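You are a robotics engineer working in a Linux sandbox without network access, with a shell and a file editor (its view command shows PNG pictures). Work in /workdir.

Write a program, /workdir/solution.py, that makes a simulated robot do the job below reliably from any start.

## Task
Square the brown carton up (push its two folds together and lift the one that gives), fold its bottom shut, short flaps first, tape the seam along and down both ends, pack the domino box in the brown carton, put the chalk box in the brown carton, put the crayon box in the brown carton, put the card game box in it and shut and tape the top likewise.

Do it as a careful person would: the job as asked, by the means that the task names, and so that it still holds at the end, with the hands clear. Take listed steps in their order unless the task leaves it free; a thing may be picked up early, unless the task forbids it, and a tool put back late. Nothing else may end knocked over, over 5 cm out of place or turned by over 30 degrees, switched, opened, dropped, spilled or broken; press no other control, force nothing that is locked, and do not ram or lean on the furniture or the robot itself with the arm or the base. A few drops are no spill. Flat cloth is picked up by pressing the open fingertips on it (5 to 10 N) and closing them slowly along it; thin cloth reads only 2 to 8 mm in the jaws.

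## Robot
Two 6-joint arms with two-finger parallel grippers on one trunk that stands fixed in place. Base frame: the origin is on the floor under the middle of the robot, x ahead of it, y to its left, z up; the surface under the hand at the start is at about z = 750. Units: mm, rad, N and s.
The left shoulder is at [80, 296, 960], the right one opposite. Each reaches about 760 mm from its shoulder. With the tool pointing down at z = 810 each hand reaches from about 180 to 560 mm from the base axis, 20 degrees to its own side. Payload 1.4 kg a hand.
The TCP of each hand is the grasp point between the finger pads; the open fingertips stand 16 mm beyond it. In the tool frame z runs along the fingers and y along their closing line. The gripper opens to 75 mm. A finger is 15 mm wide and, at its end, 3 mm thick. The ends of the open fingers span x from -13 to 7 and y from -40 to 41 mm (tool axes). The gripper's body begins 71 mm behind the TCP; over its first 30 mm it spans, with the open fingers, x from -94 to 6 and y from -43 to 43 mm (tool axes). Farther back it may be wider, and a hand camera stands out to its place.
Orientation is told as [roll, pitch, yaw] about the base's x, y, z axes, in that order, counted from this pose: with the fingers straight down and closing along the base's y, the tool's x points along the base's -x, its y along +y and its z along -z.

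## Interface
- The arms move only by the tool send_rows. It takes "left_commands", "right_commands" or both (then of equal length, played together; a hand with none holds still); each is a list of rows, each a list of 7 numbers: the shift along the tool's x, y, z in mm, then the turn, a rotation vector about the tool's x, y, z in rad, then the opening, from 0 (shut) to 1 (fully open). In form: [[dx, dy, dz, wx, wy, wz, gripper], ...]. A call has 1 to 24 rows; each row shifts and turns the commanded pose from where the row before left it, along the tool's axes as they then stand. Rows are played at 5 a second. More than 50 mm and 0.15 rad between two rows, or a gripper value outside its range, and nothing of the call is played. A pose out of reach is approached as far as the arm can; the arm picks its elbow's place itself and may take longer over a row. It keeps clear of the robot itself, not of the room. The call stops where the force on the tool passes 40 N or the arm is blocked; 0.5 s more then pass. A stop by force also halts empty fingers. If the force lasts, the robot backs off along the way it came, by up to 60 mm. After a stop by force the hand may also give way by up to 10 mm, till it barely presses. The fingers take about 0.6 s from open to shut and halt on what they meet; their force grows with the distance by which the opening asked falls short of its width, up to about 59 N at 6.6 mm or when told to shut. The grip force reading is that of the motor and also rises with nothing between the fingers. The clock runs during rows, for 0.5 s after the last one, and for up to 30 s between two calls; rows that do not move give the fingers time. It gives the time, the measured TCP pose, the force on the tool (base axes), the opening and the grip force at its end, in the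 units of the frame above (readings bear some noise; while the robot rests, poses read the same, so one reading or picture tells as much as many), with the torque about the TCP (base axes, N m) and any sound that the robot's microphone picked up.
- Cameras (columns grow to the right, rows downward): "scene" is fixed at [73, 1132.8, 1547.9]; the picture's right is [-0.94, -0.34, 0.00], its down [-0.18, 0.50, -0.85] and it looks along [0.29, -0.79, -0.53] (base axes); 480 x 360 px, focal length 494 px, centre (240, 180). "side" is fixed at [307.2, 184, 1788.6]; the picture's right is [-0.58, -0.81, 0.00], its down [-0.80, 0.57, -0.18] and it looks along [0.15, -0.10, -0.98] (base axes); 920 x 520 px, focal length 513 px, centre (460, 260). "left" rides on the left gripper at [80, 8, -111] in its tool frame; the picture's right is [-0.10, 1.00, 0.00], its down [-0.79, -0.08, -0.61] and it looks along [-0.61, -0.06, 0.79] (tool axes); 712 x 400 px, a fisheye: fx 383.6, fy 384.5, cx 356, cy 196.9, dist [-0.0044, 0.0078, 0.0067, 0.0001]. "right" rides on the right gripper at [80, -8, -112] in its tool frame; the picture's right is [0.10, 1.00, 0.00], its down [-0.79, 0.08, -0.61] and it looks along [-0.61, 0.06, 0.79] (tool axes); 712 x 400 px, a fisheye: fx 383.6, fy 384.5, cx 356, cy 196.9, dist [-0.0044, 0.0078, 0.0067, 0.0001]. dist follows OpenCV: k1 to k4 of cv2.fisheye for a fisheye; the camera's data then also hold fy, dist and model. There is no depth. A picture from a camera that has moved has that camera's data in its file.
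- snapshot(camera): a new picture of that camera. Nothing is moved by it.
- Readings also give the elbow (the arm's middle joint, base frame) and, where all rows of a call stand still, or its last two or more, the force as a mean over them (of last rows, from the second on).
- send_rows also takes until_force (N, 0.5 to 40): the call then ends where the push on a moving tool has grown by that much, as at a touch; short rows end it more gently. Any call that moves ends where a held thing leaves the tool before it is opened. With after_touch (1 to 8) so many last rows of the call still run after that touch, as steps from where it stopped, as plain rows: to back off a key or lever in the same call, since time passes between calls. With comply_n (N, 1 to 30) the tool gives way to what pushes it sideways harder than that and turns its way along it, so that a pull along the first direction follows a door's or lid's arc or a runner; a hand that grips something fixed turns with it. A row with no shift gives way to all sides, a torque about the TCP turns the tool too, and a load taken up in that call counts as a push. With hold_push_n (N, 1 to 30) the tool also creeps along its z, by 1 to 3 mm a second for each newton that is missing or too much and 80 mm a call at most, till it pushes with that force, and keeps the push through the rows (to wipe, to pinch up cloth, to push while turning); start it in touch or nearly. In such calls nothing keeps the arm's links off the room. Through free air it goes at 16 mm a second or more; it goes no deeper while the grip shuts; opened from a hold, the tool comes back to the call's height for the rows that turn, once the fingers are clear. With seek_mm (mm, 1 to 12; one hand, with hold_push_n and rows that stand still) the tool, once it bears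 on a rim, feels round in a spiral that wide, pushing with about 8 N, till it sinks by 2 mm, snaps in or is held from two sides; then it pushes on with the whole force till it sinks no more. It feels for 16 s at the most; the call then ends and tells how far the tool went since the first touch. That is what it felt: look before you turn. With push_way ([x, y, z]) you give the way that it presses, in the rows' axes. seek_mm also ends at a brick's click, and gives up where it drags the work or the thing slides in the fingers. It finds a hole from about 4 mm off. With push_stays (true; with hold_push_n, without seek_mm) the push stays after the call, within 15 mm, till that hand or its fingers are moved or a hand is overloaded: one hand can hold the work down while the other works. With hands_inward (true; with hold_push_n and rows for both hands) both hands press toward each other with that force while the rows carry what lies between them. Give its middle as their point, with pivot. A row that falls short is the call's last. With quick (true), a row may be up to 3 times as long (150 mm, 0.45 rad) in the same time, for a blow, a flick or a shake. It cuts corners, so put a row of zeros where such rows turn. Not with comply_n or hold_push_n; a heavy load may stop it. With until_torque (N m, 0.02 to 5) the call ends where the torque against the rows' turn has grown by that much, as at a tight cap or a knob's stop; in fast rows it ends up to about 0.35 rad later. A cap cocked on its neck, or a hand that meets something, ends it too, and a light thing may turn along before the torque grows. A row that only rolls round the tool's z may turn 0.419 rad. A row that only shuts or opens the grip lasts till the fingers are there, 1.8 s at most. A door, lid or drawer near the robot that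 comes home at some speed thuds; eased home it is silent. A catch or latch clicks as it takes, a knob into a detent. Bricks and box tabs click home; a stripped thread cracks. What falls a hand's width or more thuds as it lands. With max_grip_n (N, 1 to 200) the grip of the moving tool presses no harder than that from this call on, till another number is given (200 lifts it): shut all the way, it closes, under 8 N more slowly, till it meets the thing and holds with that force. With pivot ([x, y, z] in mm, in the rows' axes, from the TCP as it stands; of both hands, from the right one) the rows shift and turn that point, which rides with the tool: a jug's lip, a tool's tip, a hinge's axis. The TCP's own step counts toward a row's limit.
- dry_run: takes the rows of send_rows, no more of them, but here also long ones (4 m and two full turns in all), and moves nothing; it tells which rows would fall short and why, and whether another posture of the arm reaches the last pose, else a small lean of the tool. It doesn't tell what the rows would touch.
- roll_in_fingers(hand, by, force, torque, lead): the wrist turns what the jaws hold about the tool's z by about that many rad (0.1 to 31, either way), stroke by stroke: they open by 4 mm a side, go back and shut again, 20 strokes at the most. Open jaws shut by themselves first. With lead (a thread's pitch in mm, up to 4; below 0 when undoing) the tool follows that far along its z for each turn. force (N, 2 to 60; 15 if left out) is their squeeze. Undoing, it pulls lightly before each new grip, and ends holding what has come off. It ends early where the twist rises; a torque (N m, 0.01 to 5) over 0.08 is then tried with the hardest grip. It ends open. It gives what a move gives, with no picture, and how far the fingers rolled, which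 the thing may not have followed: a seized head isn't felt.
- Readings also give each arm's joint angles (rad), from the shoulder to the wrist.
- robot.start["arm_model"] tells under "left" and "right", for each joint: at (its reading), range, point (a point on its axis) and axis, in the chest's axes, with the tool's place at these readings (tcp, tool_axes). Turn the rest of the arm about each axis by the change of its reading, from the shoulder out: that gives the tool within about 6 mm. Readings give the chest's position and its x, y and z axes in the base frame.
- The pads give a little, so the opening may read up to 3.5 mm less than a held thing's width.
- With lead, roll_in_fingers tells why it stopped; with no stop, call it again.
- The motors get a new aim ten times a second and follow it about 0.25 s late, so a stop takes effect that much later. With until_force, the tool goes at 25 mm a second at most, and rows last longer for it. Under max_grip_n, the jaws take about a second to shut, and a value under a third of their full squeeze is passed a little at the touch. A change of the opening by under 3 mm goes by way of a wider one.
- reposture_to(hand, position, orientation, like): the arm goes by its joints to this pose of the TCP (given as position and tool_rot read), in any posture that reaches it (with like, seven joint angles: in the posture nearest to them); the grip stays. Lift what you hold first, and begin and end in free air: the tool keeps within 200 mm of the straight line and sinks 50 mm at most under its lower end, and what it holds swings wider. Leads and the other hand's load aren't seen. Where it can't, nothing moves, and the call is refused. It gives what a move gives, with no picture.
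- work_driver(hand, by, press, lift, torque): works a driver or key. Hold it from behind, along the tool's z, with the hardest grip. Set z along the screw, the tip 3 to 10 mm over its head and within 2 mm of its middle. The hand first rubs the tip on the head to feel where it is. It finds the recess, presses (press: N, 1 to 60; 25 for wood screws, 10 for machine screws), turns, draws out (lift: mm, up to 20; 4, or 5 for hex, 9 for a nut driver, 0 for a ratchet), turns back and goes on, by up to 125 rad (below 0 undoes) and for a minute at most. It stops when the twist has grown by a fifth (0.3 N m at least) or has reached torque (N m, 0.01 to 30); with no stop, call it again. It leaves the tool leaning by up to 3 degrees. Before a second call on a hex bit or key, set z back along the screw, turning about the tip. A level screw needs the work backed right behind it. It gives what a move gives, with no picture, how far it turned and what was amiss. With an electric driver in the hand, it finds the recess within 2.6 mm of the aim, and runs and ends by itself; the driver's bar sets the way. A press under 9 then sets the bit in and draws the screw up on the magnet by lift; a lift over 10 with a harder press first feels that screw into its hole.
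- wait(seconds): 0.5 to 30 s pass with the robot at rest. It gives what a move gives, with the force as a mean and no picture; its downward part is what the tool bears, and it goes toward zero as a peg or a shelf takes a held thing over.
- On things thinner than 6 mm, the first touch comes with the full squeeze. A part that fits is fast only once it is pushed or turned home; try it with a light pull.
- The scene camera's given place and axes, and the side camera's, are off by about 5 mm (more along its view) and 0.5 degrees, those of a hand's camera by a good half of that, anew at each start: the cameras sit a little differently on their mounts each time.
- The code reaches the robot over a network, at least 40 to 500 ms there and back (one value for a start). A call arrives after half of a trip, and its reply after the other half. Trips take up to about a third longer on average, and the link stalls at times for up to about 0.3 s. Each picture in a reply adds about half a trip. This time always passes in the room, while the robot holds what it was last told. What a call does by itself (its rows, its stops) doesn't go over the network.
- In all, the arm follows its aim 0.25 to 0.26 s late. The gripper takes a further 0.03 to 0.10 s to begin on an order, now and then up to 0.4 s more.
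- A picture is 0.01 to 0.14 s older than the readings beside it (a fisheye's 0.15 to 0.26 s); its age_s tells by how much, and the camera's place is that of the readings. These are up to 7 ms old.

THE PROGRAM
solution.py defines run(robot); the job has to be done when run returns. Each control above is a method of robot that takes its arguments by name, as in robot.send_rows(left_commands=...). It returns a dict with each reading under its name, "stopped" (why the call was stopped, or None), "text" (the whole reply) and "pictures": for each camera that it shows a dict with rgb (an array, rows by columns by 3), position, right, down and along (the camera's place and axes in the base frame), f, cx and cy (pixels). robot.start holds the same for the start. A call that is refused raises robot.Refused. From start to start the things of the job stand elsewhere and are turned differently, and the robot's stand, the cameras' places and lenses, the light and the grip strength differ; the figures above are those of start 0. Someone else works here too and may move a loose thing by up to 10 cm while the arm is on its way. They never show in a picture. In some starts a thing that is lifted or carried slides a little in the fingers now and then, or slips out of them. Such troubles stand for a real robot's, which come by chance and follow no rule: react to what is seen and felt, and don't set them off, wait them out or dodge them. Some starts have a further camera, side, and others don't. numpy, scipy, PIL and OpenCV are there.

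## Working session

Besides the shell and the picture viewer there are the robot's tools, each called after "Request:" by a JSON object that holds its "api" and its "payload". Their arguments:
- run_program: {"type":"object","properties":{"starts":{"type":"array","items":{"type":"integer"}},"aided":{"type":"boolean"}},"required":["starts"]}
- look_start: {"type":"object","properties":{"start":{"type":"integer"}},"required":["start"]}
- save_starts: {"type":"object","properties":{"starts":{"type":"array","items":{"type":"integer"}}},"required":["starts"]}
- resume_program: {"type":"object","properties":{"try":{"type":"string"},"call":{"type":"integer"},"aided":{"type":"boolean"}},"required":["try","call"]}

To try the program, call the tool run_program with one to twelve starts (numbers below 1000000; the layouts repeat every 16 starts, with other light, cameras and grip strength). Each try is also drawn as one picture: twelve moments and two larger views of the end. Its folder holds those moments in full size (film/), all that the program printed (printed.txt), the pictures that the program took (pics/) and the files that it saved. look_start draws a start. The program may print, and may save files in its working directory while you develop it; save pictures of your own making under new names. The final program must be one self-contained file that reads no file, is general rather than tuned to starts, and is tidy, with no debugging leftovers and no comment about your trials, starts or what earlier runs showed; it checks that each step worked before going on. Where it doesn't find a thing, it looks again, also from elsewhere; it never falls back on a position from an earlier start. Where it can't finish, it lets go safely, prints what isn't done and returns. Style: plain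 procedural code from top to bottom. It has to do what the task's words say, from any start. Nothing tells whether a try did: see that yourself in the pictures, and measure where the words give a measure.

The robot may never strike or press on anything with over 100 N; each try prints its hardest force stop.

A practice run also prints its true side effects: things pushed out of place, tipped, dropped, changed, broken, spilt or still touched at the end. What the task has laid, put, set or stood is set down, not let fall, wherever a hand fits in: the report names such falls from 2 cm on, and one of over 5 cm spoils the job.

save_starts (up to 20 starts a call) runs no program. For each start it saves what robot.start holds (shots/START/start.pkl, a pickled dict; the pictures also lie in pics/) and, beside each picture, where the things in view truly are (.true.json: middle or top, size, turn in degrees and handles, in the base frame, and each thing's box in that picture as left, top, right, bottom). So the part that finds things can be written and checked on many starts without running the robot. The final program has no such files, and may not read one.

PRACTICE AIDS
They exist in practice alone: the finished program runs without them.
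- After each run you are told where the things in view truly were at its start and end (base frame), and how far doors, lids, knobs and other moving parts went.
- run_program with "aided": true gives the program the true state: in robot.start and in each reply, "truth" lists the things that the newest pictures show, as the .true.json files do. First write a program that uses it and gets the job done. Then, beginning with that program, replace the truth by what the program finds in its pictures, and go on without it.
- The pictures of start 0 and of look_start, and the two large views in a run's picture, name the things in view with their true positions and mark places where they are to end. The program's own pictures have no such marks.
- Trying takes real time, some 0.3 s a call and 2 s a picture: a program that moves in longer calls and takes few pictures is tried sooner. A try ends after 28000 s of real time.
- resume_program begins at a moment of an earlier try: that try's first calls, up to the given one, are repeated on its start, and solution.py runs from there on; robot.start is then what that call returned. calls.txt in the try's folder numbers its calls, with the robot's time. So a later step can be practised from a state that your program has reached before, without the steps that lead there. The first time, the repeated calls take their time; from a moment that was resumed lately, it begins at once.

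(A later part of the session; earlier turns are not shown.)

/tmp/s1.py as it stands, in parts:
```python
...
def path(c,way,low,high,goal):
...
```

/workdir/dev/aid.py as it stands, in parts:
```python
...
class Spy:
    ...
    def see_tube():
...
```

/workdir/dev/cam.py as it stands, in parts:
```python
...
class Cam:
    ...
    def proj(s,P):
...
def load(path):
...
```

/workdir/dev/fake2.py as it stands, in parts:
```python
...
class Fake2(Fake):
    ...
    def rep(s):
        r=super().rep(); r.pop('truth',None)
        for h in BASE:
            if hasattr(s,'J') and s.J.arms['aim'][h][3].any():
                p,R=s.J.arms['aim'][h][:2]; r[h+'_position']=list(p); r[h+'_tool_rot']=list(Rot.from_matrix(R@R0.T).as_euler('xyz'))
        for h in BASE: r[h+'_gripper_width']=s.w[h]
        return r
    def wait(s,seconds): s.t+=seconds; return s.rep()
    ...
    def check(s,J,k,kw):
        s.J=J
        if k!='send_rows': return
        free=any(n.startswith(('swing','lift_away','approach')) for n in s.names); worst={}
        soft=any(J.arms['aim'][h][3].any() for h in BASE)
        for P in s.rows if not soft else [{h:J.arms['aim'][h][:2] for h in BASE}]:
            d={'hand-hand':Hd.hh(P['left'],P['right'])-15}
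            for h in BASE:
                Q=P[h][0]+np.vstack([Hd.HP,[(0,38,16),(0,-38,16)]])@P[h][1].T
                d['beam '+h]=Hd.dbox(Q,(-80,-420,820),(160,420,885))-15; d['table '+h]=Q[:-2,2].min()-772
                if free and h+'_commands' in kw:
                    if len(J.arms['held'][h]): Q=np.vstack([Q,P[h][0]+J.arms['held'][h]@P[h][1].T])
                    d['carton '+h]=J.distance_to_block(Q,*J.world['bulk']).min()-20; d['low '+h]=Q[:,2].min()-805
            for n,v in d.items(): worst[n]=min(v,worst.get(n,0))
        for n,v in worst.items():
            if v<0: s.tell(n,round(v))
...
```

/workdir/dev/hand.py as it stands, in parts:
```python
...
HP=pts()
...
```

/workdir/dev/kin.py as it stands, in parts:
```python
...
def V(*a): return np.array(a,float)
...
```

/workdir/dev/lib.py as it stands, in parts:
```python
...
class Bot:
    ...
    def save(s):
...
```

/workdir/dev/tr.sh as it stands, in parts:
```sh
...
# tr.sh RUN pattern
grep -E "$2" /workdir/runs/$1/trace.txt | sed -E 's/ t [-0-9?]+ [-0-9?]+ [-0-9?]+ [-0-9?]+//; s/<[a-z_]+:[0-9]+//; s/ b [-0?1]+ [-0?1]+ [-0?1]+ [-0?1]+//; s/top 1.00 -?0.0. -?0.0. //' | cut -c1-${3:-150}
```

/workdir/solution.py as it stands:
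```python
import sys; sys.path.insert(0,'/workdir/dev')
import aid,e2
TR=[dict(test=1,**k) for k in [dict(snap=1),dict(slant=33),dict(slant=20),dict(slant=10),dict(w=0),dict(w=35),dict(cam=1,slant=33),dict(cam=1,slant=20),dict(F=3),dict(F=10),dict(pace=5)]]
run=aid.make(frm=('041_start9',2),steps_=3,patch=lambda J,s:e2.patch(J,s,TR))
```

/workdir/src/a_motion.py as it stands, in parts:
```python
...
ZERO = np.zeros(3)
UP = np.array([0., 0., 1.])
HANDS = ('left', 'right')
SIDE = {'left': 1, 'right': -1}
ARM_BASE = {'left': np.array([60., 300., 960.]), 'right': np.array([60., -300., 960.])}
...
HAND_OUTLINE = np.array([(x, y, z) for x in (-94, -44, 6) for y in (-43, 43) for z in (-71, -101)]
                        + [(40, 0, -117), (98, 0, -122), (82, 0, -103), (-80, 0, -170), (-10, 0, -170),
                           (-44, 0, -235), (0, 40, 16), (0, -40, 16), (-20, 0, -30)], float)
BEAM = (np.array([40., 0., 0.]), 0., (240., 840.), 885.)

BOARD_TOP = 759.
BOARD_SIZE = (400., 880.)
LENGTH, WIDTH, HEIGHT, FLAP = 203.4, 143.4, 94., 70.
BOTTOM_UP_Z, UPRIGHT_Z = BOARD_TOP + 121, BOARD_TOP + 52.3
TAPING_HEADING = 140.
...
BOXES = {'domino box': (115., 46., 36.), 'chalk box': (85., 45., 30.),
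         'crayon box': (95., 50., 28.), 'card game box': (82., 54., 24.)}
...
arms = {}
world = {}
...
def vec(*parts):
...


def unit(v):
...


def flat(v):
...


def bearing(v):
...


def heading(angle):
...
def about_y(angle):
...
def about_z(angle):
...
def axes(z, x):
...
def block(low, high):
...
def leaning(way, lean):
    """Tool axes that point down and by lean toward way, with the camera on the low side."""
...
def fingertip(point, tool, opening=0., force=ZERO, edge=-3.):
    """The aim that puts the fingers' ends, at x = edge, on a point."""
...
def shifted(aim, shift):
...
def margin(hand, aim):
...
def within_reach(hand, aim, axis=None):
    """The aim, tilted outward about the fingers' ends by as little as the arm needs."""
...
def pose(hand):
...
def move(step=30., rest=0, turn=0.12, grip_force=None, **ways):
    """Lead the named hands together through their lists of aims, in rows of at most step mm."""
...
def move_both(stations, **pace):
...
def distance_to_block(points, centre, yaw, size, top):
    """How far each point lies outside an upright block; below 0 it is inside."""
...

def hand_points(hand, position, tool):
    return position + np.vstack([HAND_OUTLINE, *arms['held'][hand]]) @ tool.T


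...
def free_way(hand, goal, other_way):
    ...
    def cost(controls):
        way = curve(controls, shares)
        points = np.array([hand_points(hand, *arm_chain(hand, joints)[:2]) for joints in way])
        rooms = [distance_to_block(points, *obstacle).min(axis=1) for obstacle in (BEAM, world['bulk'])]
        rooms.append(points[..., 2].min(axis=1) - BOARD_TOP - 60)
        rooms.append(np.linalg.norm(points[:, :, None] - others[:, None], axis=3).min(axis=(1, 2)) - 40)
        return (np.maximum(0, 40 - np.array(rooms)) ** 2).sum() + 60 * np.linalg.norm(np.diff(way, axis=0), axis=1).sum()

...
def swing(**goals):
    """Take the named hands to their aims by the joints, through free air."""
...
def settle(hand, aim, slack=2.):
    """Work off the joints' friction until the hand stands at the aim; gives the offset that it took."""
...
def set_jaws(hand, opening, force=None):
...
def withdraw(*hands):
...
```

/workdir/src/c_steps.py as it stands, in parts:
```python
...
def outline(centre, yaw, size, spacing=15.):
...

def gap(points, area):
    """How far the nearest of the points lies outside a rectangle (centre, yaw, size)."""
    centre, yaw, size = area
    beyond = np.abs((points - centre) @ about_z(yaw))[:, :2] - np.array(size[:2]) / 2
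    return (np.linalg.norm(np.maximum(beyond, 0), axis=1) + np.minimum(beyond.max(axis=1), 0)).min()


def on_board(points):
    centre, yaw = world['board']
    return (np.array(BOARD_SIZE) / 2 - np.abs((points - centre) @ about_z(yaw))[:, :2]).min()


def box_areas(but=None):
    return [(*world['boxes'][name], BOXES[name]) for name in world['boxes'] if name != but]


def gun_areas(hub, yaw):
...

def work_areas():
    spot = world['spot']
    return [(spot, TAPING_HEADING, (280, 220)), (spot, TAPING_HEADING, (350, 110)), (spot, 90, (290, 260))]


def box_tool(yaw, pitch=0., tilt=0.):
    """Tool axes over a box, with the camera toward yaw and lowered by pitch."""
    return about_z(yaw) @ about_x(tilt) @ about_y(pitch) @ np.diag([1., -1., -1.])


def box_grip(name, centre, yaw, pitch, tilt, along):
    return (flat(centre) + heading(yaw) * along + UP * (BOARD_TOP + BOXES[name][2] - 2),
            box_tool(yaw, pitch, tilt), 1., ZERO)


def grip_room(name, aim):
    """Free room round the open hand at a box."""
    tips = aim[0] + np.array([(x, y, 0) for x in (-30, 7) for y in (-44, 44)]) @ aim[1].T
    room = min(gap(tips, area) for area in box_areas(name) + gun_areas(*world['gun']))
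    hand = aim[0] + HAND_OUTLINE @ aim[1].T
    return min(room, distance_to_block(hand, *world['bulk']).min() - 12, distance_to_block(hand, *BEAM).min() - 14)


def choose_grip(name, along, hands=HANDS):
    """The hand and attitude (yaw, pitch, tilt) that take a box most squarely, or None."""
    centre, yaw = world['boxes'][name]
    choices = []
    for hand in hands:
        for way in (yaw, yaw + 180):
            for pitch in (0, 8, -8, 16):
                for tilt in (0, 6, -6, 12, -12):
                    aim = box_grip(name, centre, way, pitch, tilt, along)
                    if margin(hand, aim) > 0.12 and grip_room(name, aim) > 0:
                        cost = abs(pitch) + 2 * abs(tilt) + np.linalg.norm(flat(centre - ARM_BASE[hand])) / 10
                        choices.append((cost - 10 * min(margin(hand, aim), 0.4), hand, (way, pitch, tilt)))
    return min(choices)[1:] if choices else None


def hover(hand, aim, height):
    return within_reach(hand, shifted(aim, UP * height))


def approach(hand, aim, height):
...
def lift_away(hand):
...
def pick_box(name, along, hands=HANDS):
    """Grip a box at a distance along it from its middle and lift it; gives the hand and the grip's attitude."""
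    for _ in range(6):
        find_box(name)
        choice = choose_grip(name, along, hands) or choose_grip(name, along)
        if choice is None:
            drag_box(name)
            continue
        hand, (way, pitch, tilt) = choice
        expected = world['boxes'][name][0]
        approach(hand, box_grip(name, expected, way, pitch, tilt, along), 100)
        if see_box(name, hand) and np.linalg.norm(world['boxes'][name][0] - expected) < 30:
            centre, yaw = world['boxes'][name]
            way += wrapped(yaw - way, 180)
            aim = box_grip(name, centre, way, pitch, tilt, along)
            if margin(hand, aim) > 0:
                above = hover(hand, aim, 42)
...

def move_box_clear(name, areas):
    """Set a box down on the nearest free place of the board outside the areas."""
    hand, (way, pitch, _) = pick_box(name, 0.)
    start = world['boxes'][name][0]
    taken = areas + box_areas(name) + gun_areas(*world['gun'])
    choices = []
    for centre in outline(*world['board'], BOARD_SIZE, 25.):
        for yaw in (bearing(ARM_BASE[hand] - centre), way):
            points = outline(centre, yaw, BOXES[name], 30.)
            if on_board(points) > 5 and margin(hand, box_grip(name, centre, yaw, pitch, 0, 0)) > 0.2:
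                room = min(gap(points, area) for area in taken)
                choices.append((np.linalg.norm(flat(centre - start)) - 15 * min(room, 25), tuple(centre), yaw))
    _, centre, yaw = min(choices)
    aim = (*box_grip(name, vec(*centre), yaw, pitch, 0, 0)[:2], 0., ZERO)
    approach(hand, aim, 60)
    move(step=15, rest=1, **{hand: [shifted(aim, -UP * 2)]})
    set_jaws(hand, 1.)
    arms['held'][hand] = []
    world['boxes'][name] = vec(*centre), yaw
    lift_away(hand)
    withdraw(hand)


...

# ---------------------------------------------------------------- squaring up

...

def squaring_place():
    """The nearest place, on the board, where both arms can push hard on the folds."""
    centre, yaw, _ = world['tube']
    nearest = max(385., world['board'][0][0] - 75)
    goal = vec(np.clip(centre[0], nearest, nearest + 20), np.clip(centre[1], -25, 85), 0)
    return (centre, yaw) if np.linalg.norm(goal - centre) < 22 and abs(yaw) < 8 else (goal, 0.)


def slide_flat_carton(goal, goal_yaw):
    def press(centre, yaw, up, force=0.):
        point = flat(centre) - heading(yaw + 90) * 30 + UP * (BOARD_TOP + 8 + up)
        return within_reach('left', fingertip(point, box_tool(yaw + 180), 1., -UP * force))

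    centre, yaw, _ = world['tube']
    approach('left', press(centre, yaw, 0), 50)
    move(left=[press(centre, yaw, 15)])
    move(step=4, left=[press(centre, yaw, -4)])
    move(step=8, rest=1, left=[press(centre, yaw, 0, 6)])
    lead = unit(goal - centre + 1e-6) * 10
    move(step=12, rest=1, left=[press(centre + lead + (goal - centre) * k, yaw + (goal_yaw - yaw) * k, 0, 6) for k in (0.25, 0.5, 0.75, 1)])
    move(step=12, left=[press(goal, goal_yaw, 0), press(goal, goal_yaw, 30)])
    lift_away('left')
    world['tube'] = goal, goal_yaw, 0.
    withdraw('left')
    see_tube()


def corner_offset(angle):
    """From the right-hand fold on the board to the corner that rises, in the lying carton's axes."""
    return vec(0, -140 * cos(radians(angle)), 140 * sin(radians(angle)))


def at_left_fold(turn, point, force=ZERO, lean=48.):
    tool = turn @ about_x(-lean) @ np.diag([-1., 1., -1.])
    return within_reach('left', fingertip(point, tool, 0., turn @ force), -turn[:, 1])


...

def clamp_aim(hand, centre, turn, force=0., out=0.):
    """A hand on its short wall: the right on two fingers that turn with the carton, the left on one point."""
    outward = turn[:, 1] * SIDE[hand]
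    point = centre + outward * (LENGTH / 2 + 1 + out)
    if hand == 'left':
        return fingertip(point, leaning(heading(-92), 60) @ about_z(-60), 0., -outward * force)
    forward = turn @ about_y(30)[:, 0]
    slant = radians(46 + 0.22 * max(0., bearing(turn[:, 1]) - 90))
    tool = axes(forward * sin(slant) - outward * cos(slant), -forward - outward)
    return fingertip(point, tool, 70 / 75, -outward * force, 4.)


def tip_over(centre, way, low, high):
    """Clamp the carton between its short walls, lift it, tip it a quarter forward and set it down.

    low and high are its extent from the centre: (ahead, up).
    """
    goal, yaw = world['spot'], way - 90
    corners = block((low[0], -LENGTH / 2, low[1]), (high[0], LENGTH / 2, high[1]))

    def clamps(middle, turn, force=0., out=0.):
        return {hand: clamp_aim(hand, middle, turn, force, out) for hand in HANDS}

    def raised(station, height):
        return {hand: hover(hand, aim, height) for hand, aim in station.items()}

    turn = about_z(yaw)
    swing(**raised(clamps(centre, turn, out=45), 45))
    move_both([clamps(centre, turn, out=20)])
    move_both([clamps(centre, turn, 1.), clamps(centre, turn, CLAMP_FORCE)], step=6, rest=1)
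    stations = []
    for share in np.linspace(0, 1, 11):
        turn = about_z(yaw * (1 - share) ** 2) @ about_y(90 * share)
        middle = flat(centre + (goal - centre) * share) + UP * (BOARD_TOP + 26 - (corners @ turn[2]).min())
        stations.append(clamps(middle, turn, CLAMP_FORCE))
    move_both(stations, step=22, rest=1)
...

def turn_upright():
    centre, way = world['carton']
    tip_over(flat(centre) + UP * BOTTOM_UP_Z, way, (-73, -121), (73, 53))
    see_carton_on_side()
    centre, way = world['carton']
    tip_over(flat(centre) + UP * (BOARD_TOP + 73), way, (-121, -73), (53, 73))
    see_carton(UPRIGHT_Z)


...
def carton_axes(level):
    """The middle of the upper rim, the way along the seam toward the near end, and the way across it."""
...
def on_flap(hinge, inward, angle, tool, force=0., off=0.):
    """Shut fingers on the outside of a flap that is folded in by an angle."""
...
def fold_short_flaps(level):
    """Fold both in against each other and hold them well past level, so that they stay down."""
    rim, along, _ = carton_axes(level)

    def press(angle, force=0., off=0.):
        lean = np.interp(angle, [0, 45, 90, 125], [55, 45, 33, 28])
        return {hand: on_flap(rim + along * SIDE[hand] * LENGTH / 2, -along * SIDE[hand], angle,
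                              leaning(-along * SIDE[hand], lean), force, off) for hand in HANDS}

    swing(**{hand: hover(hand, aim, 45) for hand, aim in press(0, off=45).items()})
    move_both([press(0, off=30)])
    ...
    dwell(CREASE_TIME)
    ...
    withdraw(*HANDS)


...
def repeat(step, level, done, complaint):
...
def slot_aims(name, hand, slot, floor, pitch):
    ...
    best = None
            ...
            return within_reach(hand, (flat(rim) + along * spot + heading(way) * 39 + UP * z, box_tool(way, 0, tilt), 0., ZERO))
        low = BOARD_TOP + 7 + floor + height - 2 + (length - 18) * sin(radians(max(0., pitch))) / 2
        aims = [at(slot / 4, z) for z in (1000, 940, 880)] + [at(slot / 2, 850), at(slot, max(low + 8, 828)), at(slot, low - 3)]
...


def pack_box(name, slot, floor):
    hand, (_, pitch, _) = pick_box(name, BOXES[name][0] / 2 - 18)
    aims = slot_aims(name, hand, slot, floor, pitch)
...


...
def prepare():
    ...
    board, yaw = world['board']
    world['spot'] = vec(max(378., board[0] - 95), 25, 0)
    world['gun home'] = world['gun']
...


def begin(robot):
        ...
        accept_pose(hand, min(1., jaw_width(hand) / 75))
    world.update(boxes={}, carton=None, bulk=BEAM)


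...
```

Request:
{"api": "resume_program", "payload": {"try": "041_start9", "call": 64, "aided": true}}

```text
start 9: the program ran to its end; ended at 310 s after 76 calls; force stops 0; side effects: none; picture: runs/043_start9/film.png
truly, at the start (base frame, mm): domino box middle [513.0, 315.0, 777.0], turned -111.0 degrees; brown carton inside top [345.0, 80.0, 832.0], turned -90.0 degrees; chalk box middle [235.0, -83.0, 774.0], turned -96.0 degrees; crayon box middle [234.0, 249.0, 773.0], turned 110.0 degrees; card game box middle [515.0, -232.0, 771.0], turned 25.0 degrees; brown carton back bottom flap middle [304.0, -60.0, 770.0], turned to 0.0 degrees (shut 90.0, open 0.0); brown carton left bottom flap middle [308.0, 110.0, 767.0], turned to 0.0 degrees (shut 90.0, open 0.0); brown carton left wall middle [390.0, 110.0, 767.0], turned to 2.0 degrees (shut 90.0, open 0.0); brown carton back wall middle [390.0, -60.0, 770.0], turned to 178.0 degrees (shut 90.0, open 0.0); brown carton right wall middle [390.0, -90.0, 763.0], turned to 2.0 degrees (shut 90.0, open 0.0); brown carton front bottom flap middle [304.0, 80.0, 761.0], turned to 0.0 degrees (shut 90.0, open 0.0); brown carton left top flap middle [472.0, 110.0, 767.0], turned to 0.0 degrees (shut 90.0, open 0.0); black work board middle [390.0, 10.0, 754.0], turned -90.0 degrees; brown carton front top flap middle [476.0, 80.0, 761.0], turned to 0.0 degrees (shut 90.0, open 0.0); brown carton back top flap middle [476.0, -60.0, 770.0], turned to 0.0 degrees (shut 90.0, open 0.0); base tier left door middle [358.0, 484.0, 871.0], turned to 0.0 degrees (shut 0.0, open 150.0)
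truly, at the end (base frame, mm): brown carton middle [400.0, 94.0, 761.0], turned -96.0 degrees; domino box middle [586.0, 382.0, 777.0], turned -172.0 degrees; chalk box middle [239.0, -233.0, 774.0], turned -96.0 degrees; crayon box middle [234.0, 249.0, 773.0], turned 110.0 degrees; card game box middle [515.0, -232.0, 771.0], turned 25.0 degrees; brown carton right wall middle [390.0, -7.0, 833.0], turned to 90.3 degrees (shut 90.0, open 0.0); brown carton left wall middle [411.0, 195.0, 833.0], turned to 90.3 degrees (shut 90.0, open 0.0); brown carton right bottom flap middle [308.0, 1.0, 833.0], turned to -0.1 degrees (shut 90.0, open 0.0); brown carton left bottom flap middle [329.0, 204.0, 833.0], turned to 0.0 degrees (shut 90.0, open 0.0); brown carton left top flap middle [493.0, 187.0, 833.0], turned to 0.0 degrees (shut 90.0, open 0.0); brown carton right top flap middle [472.0, -16.0, 833.0], turned to -0.0 degrees (shut 90.0, open 0.0); black work board middle [390.0, 10.0, 754.0], turned -90.0 degrees; brown carton back wall middle [400.0, 95.0, 904.0], turned to 89.7 degrees (shut 90.0, open 0.0); brown carton back bottom flap middle [314.0, 104.0, 904.0], turned to 0.5 degrees (shut 90.0, open 0.0); brown carton back top flap middle [486.0, 85.0, 904.0], turned to 0.0 degrees (shut 90.0, open 0.0); brown carton front bottom flap middle [314.0, 103.0, 761.0], turned to 0.3 degrees (shut 90.0, open 0.0)
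truly, parts that move: brown carton back bottom flap turns from 90 (shut) to 0 (open) degrees: 0 at the start, 0 to 0.5 on the way, 0.5 at the end; brown carton left bottom flap turns from 90 (shut) to 0 (open) degrees: 0 at the start, 0 to 0 on the way, 0 at the end; brown carton left wall turns from 90 (shut) to 0 (open) degrees: 2 at the start, 2 to 97.9 on the way, 90.3 at the end; brown carton back wall turns from 90 (shut) to 0 (open) degrees: 178 at the start, 82.1 to 178 on the way, 89.7 at the end; brown carton right wall turns from 90 (shut) to 0 (open) degrees: 2 at the start, 2 to 97.9 on the way, 90.3 at the end; brown carton front bottom flap turns from 90 (shut) to 0 (open) degrees: 0 at the start, 0 to 0.3 on the way, 0.3 at the end; brown carton left top flap turns from 90 (shut) to 0 (open) degrees: 0 at the start, 0 to 0 on the way, 0 at the end; brown carton front top flap turns from 90 (shut) to 0 (open) degrees: 0 at the start, 0 to 0 on the way, 0 at the end
step 2 call 64 t 131.9 C 389 81 833 top 1.00 0.00 -0.00 az 90 th 92 b 0 -0 0 0 t 0 -0 ? 0
{'test': 1, 'snap': 1}
lag0 th91 L-0,0 R-0,0 F6 | lag-0 th97 L-0,-2 R1,-26 F4 | lag-0 th97 L0,-2 R1,-26 F5
{'test': 1, 'slant': 33}
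lag-0 th90 L1,0 R1,-0 F7 | lag-1 th90 L1,-4 R2,-5 F6 | lag-0 th90 L1,-3 R2,-5 F4
{'test': 1, 'slant': 20}
lag-0 th89 L-0,0 R-0,0 F8 | lag-3 th93 L-1,-4 R-1,-14 F5 | lag-3 th93 L-1,-4 R-1,-14 F6
{'test': 1, 'slant': 10}
lag0 th89 L0,0 R-0,-0 F7 | lag-3 th97 L-0,-0 R-6,-21 F4 | lag-3 th97 L-1,0 R-6,-21 F6
{'test': 1, 'w': 0}
lag0 th89 L1,0 R0,-0 F4 | lag-0 th87 L1,-3 R-2,-16 F5 | lag0 th87 L1,-3 R-2,-16 F4
{'test': 1, 'w': 35}
lag0 th87 L0,1 R3,2 F5 | lag0 th89 L1,-2 R6,-2 F5 | lag0 th89 L1,-2 R6,-2 F5
{'test': 1, 'cam': 1, 'slant': 33}
lag-0 th90 L-1,1 R-0,0 F5 | lag-0 th91 L-2,-2 R1,-4 F5 | lag-0 th91 L-2,-2 R1,-4 F6
{'test': 1, 'cam': 1, 'slant': 20}
the right hand cannot reach
{'test': 1, 'F': 3}
lag0 th91 L0,0 R0,0 F3 | lag0 th96 L-1,-4 R6,-26 F2 | lag0 th96 L-1,-3 R6,-26 F4
{'test': 1, 'F': 10}
lag-0 th90 L1,0 R1,0 F10 | lag-0 th98 L0,-1 R0,-26 F7 | lag-0 th98 L0,-1 R0,-26 F8
{'test': 1, 'pace': 5}
lag0 th90 L-1,0 R1,0 F6 | lag-0 th97 L-0,-3 R3,-26 F5 | lag-0 th97 L-0,-3 R2,-26 F5
step 3 call 140 t 309.7 C 400 94 833 top 0.99 -0.10 -0.00 az 84 th 90 b 0 -0 0 0 t 0 -0 ? 0
```

```bash
cd /workdir && ls runs/043_start9/pics | tail -8; python - <<'E'
import sys,glob; sys.path.insert(0,'/workdir/dev')
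from cam import *
fs=sorted(glob.glob('/workdir/runs/043_start9/pics/*.png'))[-3:]; ims=[]
for f in fs:
    c=load(f); im=Image.open(f).convert('RGB')
    if 'right' in f: ims.append(im.rotate(180).resize((712,400))); continue
    u,v=c.proj(V(340,-40,860))[0]; r=70 if 'scene' in f else 90
    ims.append(im.crop((int(u-r),int(v-r),int(u+r),int(v+r))).resize((480,480),Image.LANCZOS))
W=Image.new('RGB',(sum(i.width for i in ims),480)); x=0
for i in ims: W.paste(i,(x,0)); x+=i.width
W.save('/workdir/v/a.png')
E
```

```text
084_scene.json
084_scene.png
090_scene.json
090_scene.png
091_side.json
091_side.png
092_right.json
092_right.png
```

View /workdir/v/a.png

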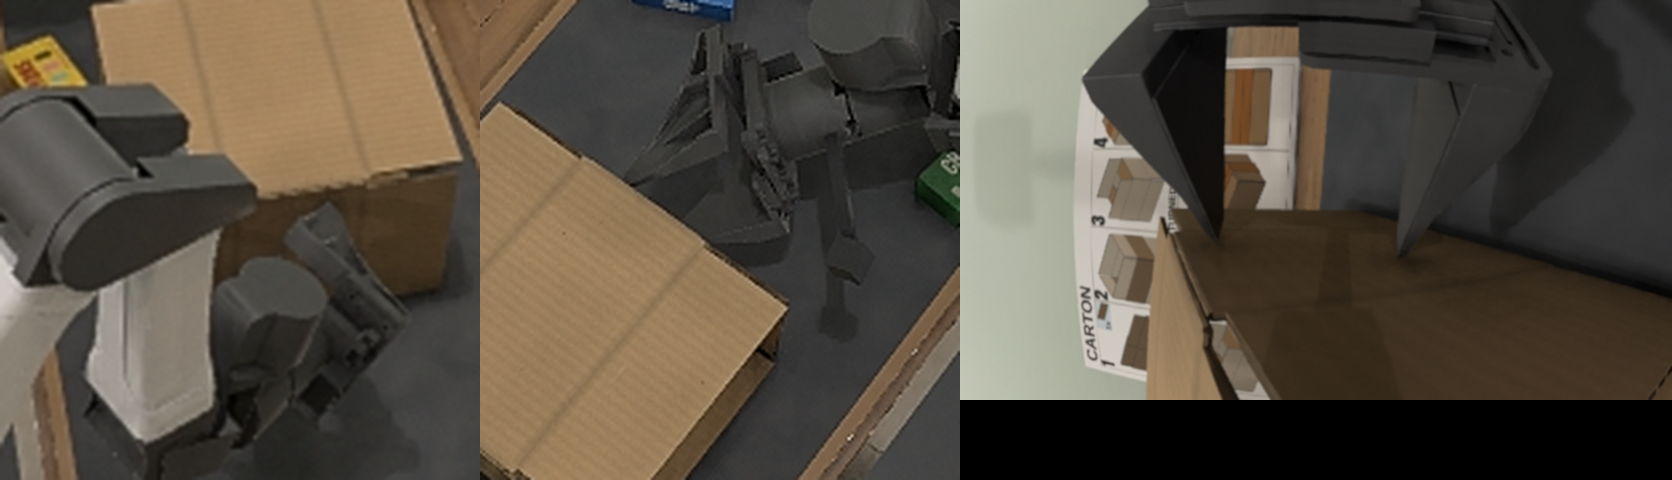

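```bash
cd /workdir && awk '{print}' runs/043_start9/trace.txt | grep -E 'F -?[0-9]+ -?([3-9]|1[0-9]) ' | sed -E 's/ b .*//; s/top 1.00 -?0.0. -?0.0. //' | cut -c1-110 | awk 'NR%3!=0' | head -24
```

```text
67 t141  l[-1 -0 -1 F -0 5 -1 w0] r[-1 0 2 F 1 -6 -2 w70] | C 389 82 833 az 90 th 91
68 t142  l[-1 -1 -3 F 0 5 0 w0] r[2 1 1 F -0 -4 -1 w70] | C 389 82 845 az 90 th 97
78 t161  l[-1 -1 -4 F -0 5 -2 w0] r[1 0 -2 F -1 -6 -1 w70] | C 394 84 855 az 89 th 90
83 t173  l[1 2 1 F 1 -0 1 w0] r[3 -4 10 F -3 -4 6 w70] | C 394 85 833 az 88 th 90
85 t177  l[-1 -2 -4 F 0 5 -1 w0] r[2 -1 -3 F -0 -5 -2 w70] | C 393 84 850 az 88 th 93
87 t182  l[-0 -1 1 F -0 -0 1 w0] r[-0 6 11 F 0 3 2 w70] | C 392 86 833 az 87 th 90
91 t191  l[-2 -3 0 F -0 5 -1 w0] r[4 -3 17 F -2 -7 4 w70] | C 392 84 833 az 87 th 89
92 t193  l[-2 -3 -1 F 2 6 -1 w0] r[-1 -1 -2 F 1 -4 -1 w70] | C 388 85 848 az 85 th 97
98 t207  l[-1 -1 -1 F -0 4 -0 w0] r[0 0 1 F -2 -4 -1 w0] | C 389 87 833 top 0.99 -0.12 0.00 az 83 th 89
99 t209  l[-1 -1 -4 F 1 4 -0 w0] r[0 0 -4 F -1 -5 -1 w0] | C 388 88 849 top 0.99 -0.13 -0.00 az 82 th 87
106 t225  l[-1 -1 -4 F 1 5 -1 w0] r[3 0 1 F -0 -5 -1 w35] | C 390 89 856 top 0.99 -0.12 0.00 az 83 th 89
113 t244  l[-1 -1 -0 F -0 6 -1 w0] r[1 1 3 F -1 -5 -0 w70] | C 391 89 833 top 0.99 -0.10 -0.00 az 84 th 90
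122 t267  l[-1 -0 -1 F 0 3 0 w0] r[2 -0 1 F -1 -3 -0 w70] | C 391 90 833 top 0.99 -0.10 0.00 az 84 th 91
129 t284  l[-1 -2 0 F 1 9 -0 w0] r[-0 1 2 F -1 -10 0 w70] | C 396 92 833 az 85 th 90
136 t300  l[-2 -1 -1 F 0 5 -0 w0] r[1 -0 1 F -0 -6 0 w70] | C 399 94 833 top 0.99 -0.10 0.00 az 84 th 90
137 t302  l[-2 -1 -4 F 2 6 -1 w0] r[3 1 -2 F -0 -5 -1 w70] | C 400 94 844 top 1.00 -0.10 -0.00 az 84 th 97
```

```bash
cd /workdir && python - <<'E'
p='src/c_steps.py'; s=open(p).read()
def between(a,b,new):
    global s
    i=s.index(a); j=s.index(b,i); s=s[:i]+new+s[j:]
def rep(a,b):
    global s
    assert a in s,a
    s=s.replace(a,b)
between("def gap(","def box_areas(",'''def gap(points, area):
    """How far the nearest of the points lies outside a rectangle (centre, yaw, size)."""
    centre, yaw, size = area
    beyond = np.abs((points - centre) @ about_z(yaw))[..., :2] - np.array(size[:2]) / 2
    return (np.linalg.norm(np.maximum(beyond, 0), axis=-1) + np.minimum(beyond.max(axis=-1), 0)).min(axis=-1)


def on_board(points):
    centre, yaw = world['board']
    return (np.array(BOARD_SIZE) / 2 - np.abs((points - centre) @ about_z(yaw))[..., :2]).min(axis=(-1, -2))


''')
between("def work_areas(","def box_tool(",'''def work_areas():
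    """Where the carton is tipped and turned."""
    spot = world['spot']
    return [(spot, 90, (236, 268)), (spot, 115, (240, 180)), (spot, TAPING_HEADING, (240, 180))]


''')
between("def box_grip(","def hover(",'''def box_grip(name, centre, yaw, pitch, tilt, along):
    return (flat(centre) + heading(yaw) * along + UP * (BOARD_TOP + BOXES[name][2] - 4),
            box_tool(yaw, pitch, tilt), min(1., (BOXES[name][1] + 26) / 75), ZERO)


def grip_room(name, aim, bulk):
    """Free room round the open hand at a box."""
    tips = aim[0] + block((-26, -aim[2] * 37.5 - 6, 0), (7, aim[2] * 37.5 + 6, 0)) @ aim[1].T
    hand = aim[0] + HAND_OUTLINE @ aim[1].T
    return min([gap(tips, area) for area in box_areas(name) + gun_areas(*world['gun'])]
               + [distance_to_block(hand, *bulk).min() - 12, distance_to_block(hand, *left_fence()).min() - 12,
                  distance_to_block(hand[hand[:, 2] > 800], *BEAM).min() - 12])


def choose_grip(name, centre, yaw, along, hands, bulk):
    """The cost, hand and attitude (yaw, pitch, tilt) of the squarest grip on a box, or None."""
    choices = []
    for hand in hands:
        for way in (yaw, yaw + 180):
            for pitch in (0, 8, -8, 16):
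                for tilt in (0, 6, -6, 12, -12):
                    aim = box_grip(name, centre, way, pitch, tilt, along)
                    if margin(hand, aim) > 0.12 and grip_room(name, aim, bulk) > 0:
                        cost = abs(pitch) + 2 * abs(tilt) + np.linalg.norm(flat(centre - ARM_BASE[hand])) / 10
                        choices.append((cost - 10 * min(margin(hand, aim), 0.4), hand, (way, pitch, tilt)))
    return min(choices, default=None)


''')
rep("""        choice = choose_grip(name, along, hands) or choose_grip(name, along)
""","""        choice = (choose_grip(name, *world['boxes'][name], along, hands, world['bulk'])
                  or choose_grip(name, *world['boxes'][name], along, HANDS, world['bulk']))
""")
rep("hand, (way, pitch, tilt) = choice","_, hand, (way, pitch, tilt) = choice")
between("def move_box_clear(","# ---------------------------------------------------------------- squaring up",'''def packing_grip(name):
    """How far from its middle a box is held to be packed."""
    return BOXES[name][0] / 2 - 18


def parking_place(name, hand, pitch, areas):
    """The cost, centre and yaw of a free place outside the areas from which a box can later be packed."""
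    start = world['boxes'][name][0]
    hub, gun_yaw = world['gun']
    solid = box_areas(name) + gun_areas(hub, gun_yaw)
    standing = world['spot'], 90, (LENGTH + 20, WIDTH + 20), BOARD_TOP + 175
    centres = outline(*world['board'], BOARD_SIZE, 15.)
    choices = []
    for yaw in range(0, 180, 15):
        points = centres[:, None] + outline(ZERO, yaw, BOXES[name], 25.)
        cost = (np.linalg.norm(centres - flat(start), axis=1) + 40 * np.maximum(0, 5 - on_board(points))
                - 40 * np.minimum(np.min([gap(points, area) for area in solid], axis=0), 20)
                - 20 * np.minimum(np.min([gap(points, area) for area in areas], axis=0), 15)
                - 3 * np.minimum(gap(points, (hub - heading(gun_yaw) * 50, gun_yaw, (220, 110))), 50))
        choices += [(cost[k], tuple(centres[k]), yaw) for k in range(len(centres))
                    if np.linalg.norm(flat(centres[k] - ARM_BASE[hand])) < 530]
    for cost, centre, yaw in sorted(choices)[:1500]:
        for way in (yaw, yaw - 180):
            aim = box_grip(name, vec(*centre), way, pitch, 0, 0)
            if margin(hand, aim) > 0.2 and grip_room(name, aim, world['bulk']) > 0 and choose_grip(
                    name, vec(*centre), way, packing_grip(name), HANDS, standing):
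                return cost, vec(*centre), way
    return np.inf, start, world['boxes'][name][1]


def move_box_clear(name, areas):
    hand = min(HANDS, key=lambda hand: parking_place(name, hand, 0, areas)[0])
    hand, (_, pitch, _) = pick_box(name, 0., [hand])
    _, centre, yaw = parking_place(name, hand, pitch, areas)
    aim = box_grip(name, centre, yaw, pitch, 0, 0)
    holding = (*aim[:2], 0., ZERO)
    approach(hand, holding, 60)
    move(step=15, rest=1, **{hand: [shifted(holding, flat(settle(hand, hover(hand, holding, 60))) - UP * 2)]})
    set_jaws(hand, aim[2])
    arms['held'][hand] = []
    world['boxes'][name] = centre, yaw
    lift_away(hand)
    withdraw(hand)


def clear_areas(areas, also_taken=()):
    for name in list(world['boxes']):
        if min(gap(outline(*world['boxes'][name], BOXES[name]), area) for area in areas) < 0:
            move_box_clear(name, areas + list(also_taken))


''')
between("def squaring_place(","def corner_offset",'''def squaring_place():
    """The nearest place on the board where both arms have room and can push hard on the folds."""
    centre, yaw, _ = world['tube']
    board = world['board'][0]
    nearest = max(385., board[0] - 75)
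    goal = vec(np.clip(centre[0], nearest, nearest + 20), np.clip(centre[1], -25, min(105., board[1] + 85)), 0)
    return (centre, yaw) if np.linalg.norm(goal - centre) < 22 and abs(yaw) < 7 else (goal, 0.)


def slide_flat_carton(goal, goal_yaw):
    """Draw the flat carton over the board under two fingertips."""
    def press(centre, yaw, up, force=ZERO):
        point = flat(centre) - heading(yaw + 90) * 30 + UP * (BOARD_TOP + 11 + up)
        return within_reach('left', fingertip(point, box_tool(yaw + 180), 1., force))

    centre, yaw, _ = world['tube']
    approach('left', press(centre, yaw, 0), 50)
    move(left=[press(centre, yaw, 12)])
    move(step=4, left=[press(centre, yaw, -6)])
    move(step=8, rest=1, left=[press(centre, yaw, 0, -UP * 4)])
    drag = unit(goal - centre + 1e-6) * 2.9 - UP * 4
    move(step=12, rest=1, left=[press(centre + (goal - centre) * k, yaw + (goal_yaw - yaw) * k, 0, drag) for k in np.linspace(0, 1, 5)])
    lead = ZERO
    for _ in range(3):
        lag = flat(press(goal, goal_yaw, 0)[0] - pose('left')[0])
        if np.linalg.norm(lag) > 6:
            lead = lead + lag
            move(step=8, rest=1, left=[press(goal + lead, goal_yaw, 0, drag)])
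    move(step=12, left=[press(goal, goal_yaw, 0), press(goal, goal_yaw, 30)])
    lift_away('left')
    world['tube'] = goal, goal_yaw, 0.
    withdraw('left')
    see_tube()


''')
between("def clamp_aim(","def tip_over(",'''def pointing_in(hand):
    """Tool axes of a hand that points at the carton from its own side."""
    return leaning(heading(-92 * SIDE[hand]), 60) @ about_z(-60 * SIDE[hand])


def clamp_aim(hand, centre, turn, force=0., out=0.):
    """A hand on its short wall: the right on two fingers that turn with the carton, the left on one point."""
    outward = turn[:, 1] * SIDE[hand]
    point = centre + outward * (LENGTH / 2 + 1 + out)
    if hand == 'left':
        return fingertip(point, pointing_in(hand), 0., -outward * force)
    forward = turn @ about_y(32)[:, 0]
    tool = axes(forward * sin(radians(32)) - outward * cos(radians(32)), -forward - outward)
    return fingertip(point, tool, 62 / 75, -outward * force, 4.)


''')
rep("def turn_upright():\n",'''def turn_crosswise(level):
    """Push at two opposite corners until the short walls face the arms again."""
    centre, start = world['carton']

    def corners(share, out=0., up=0.):
        way = start + (90 - start) * share
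        middle = centre + (world['spot'] - centre) * share + UP * (level + up)
        return {hand: fingertip(middle + SIDE[hand] * (heading(way) * (LENGTH / 2 + 1 + out) + heading(way - 90) * 48 * np.sign(start - 90)),
                                pointing_in(hand)) for hand in HANDS}

    swing(**corners(0, 45, 60))
    move_both([corners(0, 25)])
    move_both([corners(share) for share in np.linspace(0, 1, 7)], step=10, rest=1)
    move_both([corners(1, 20), corners(1, 35, 60)], step=20)
    world['carton'] = world['spot'], 90.
    world['bulk'] = *world['carton'], (LENGTH, WIDTH), level + 53
    withdraw(*HANDS)


def turn_upright():
    repeat(turn_crosswise, BOTTOM_UP_Z, lambda: abs(world['carton'][1] - 90) < 12, 'the carton does not turn')
''')
rep("swing(**raised(clamps(centre, turn, out=45), 45))","swing(**raised(clamps(centre, turn, out=38), 50))")
rep("""        return {hand: on_flap(rim + along * SIDE[hand] * LENGTH / 2, -along * SIDE[hand], angle,
                              leaning(-along * SIDE[hand], lean), force, off) for hand in HANDS}""",
"""        return {hand: on_flap(rim + along * SIDE[hand] * LENGTH / 2, -along * SIDE[hand], angle,
                              leaning(pointing[hand], lean), force, off) for hand in HANDS}""")
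rep("""    rim, along, _ = carton_axes(level)

    def press(angle, force=0., off=0.):
        lean = np.interp(angle, [0, 45, 90, 125]""","""    rim, along, _ = carton_axes(level)
    pointing = {'left': heading(180 + max(90., bearing(along))), 'right': heading(min(90., bearing(along)))}

    def press(angle, force=0., off=0.):
        lean = np.interp(angle, [0, 45, 90, 125]""")
rep("pick_box(name, BOXES[name][0] / 2 - 18)","pick_box(name, packing_grip(name))")
rep("vec(max(378., board[0] - 95), 25, 0)","vec(max(378., board[0] - 95), min(20., board[1] + 85), 0)")
rep("world.update(boxes={}, carton=None, bulk=BEAM)","world.update(boxes={}, carton=None, bulk=NOTHING, board=None)")
rep("floor + height - 2 +","floor + height - 4 +")
open(p,'w').write(s)
p='src/a_motion.py'; s=open(p).read()
rep("BEAM = (np.array([40., 0., 0.]), 0., (240., 840.), 885.)\n","BEAM = (np.array([40., 0., 0.]), 0., (240., 840.), 885.)\nNOTHING = (ZERO, 0., (1., 1.), 0.)\n")
rep("def hand_points(",'''def left_fence():
    """The room left of the board, where tall things stand."""
    if world['board'] is None:
        return NOTHING
    centre, yaw = world['board']
    return centre + about_z(yaw) @ vec(100, BOARD_SIZE[1] / 2 + 225, 0), yaw, (560., 400.), 990.


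def hand_points(''')
rep("for obstacle in (BEAM, world['bulk'])]","for obstacle in (BEAM, world['bulk'], left_fence())]")
open(p,'w').write(s)
p='dev/fake2.py'; s=open(p).read()
rep("                if free and h+'_commands' in kw:","                d['bin '+h]=J.distance_to_block(Q,*J.left_fence()).min()-5\n                if free and h+'_commands' in kw:")
rep("            for n,v in d.items(): worst","""            for h in BASE:
                Q=P[h][0]+Hd.HP@P[h][1].T
                if 'gun' in J.world and not any('box' in n or 'gun' in n for n in s.names):
                    for n,(c,y) in J.world['boxes'].items(): d[n+' '+h]=J.distance_to_block(np.vstack([Q,P[h][0]+P[h][1][:,2]*16]),c,y,J.BOXES[n],759+J.BOXES[n][2]).min()-8
            for n,v in d.items(): worst""")
open(p,'w').write(s)
E
cat > dev/fk.sh <<'E'
#!/bin/bash
# all warnings once, with the starts where they occur
cd /workdir; for s in "$@"; do echo $s; done | xargs -P2 -I{} sh -c 'python dev/fake2.py {} > /tmp/fk_{}.txt 2>&1'
python - "$@" <<'P'
import sys,re,collections
W=collections.OrderedDict(); T=[]
for s in sys.argv[1:]:
    L=open(f'/tmp/fk_{s}.txt').read().split('\n')
    for l in L:
        m=re.match(r'\s+FAKE (.*) (\S+)$',l)
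        if m: W.setdefault(m[1].replace("'",''),[]).append(f'{s}:{m[2]}')
        elif l.startswith('=='): T.append(s+':'+l.split()[4])
        elif 'Trouble' in l or 'Error' in l: print(s,*[x.split('"')[-1].strip(', ') for x in L if x.startswith('  File')][-4:],l)
        elif l.startswith('#'): print(s,l)
for k,v in W.items(): print(k,*(v if len(v)<5 else [f'{len(v)}x',min(v,key=lambda x:float(x.split(':')[1]))]))
print(*T)
P
E
chmod +x dev/fk.sh; time dev/fk.sh $(seq 0 15) | cut -c1-220
```

```text
11 line 109, in run line 773, in pack line 753, in pack_box line 144, in pick_box job.Trouble: the card game box could not be gripped
low right [approach:76, move_box_clear:187] 0:0
low right [lift_away:80, move_box_clear:192] 6x 2:-4
carton left [tip_over:406, stand_bottom_up:426] 16x 0:-7
hand-hand [fold_short_flaps:490, repeat:536] 16x 0:-15
hand-hand [fold_long_flaps:527, repeat:536] 16x 0:-5
carton right [turn_crosswise:440, repeat:536] 16x 0:-1
chalk box right [tip_over:416, turn_upright:452] 0:-10 2:-7
chalk box right [tip_over:417, turn_upright:452] 0:-12 2:-11
chalk box right [tip_over:407, turn_upright:455] 0:-8 2:-10 10:-1
chalk box right [tip_over:408, turn_upright:455] 0:-10 2:-10 10:-1
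chalk box right [tip_over:414, turn_upright:455] 0:-8 2:-4
table right [tip_over:416, turn_upright:455] 16x 0:-16
chalk box right [tip_over:416, turn_upright:455] 6x 0:-15
table right [tip_over:417, turn_upright:455] 16x 0:-12
chalk box right [tip_over:417, turn_upright:455] 6x 0:-13
domino box left [open_tube:295, square_up:366] 1:-3 6:-2
low left [lift_away:80, move_box_clear:192] 4:-5
beam right [pick_box:133, pack_box:753] 5:-3 13:-3 15:-2
beam right [set_jaws:366, pick_box:134] 5:-3 13:-3 15:-2
beam left [pick_box:133, pack_box:753] 8:-12 12:-7
beam left [set_jaws:366, pick_box:134] 8:-12 12:-7
beam right [approach:76, pick_box:125] 15:-5
beam right [pick_box:132, pack_box:753] 15:-5
beam right [pick_box:135, pack_box:753] 15:-5
beam right [lift_away:80, pack_box:755] 15:-5
0:757 1:679 2:760 3:733 4:742 5:717 6:760 7:738 8:698 9:720 10:750 11:560 12:737 13:716 14:698 15:718
real	1m25.924s
user	2m38.855s
sys	0m5.023s
```

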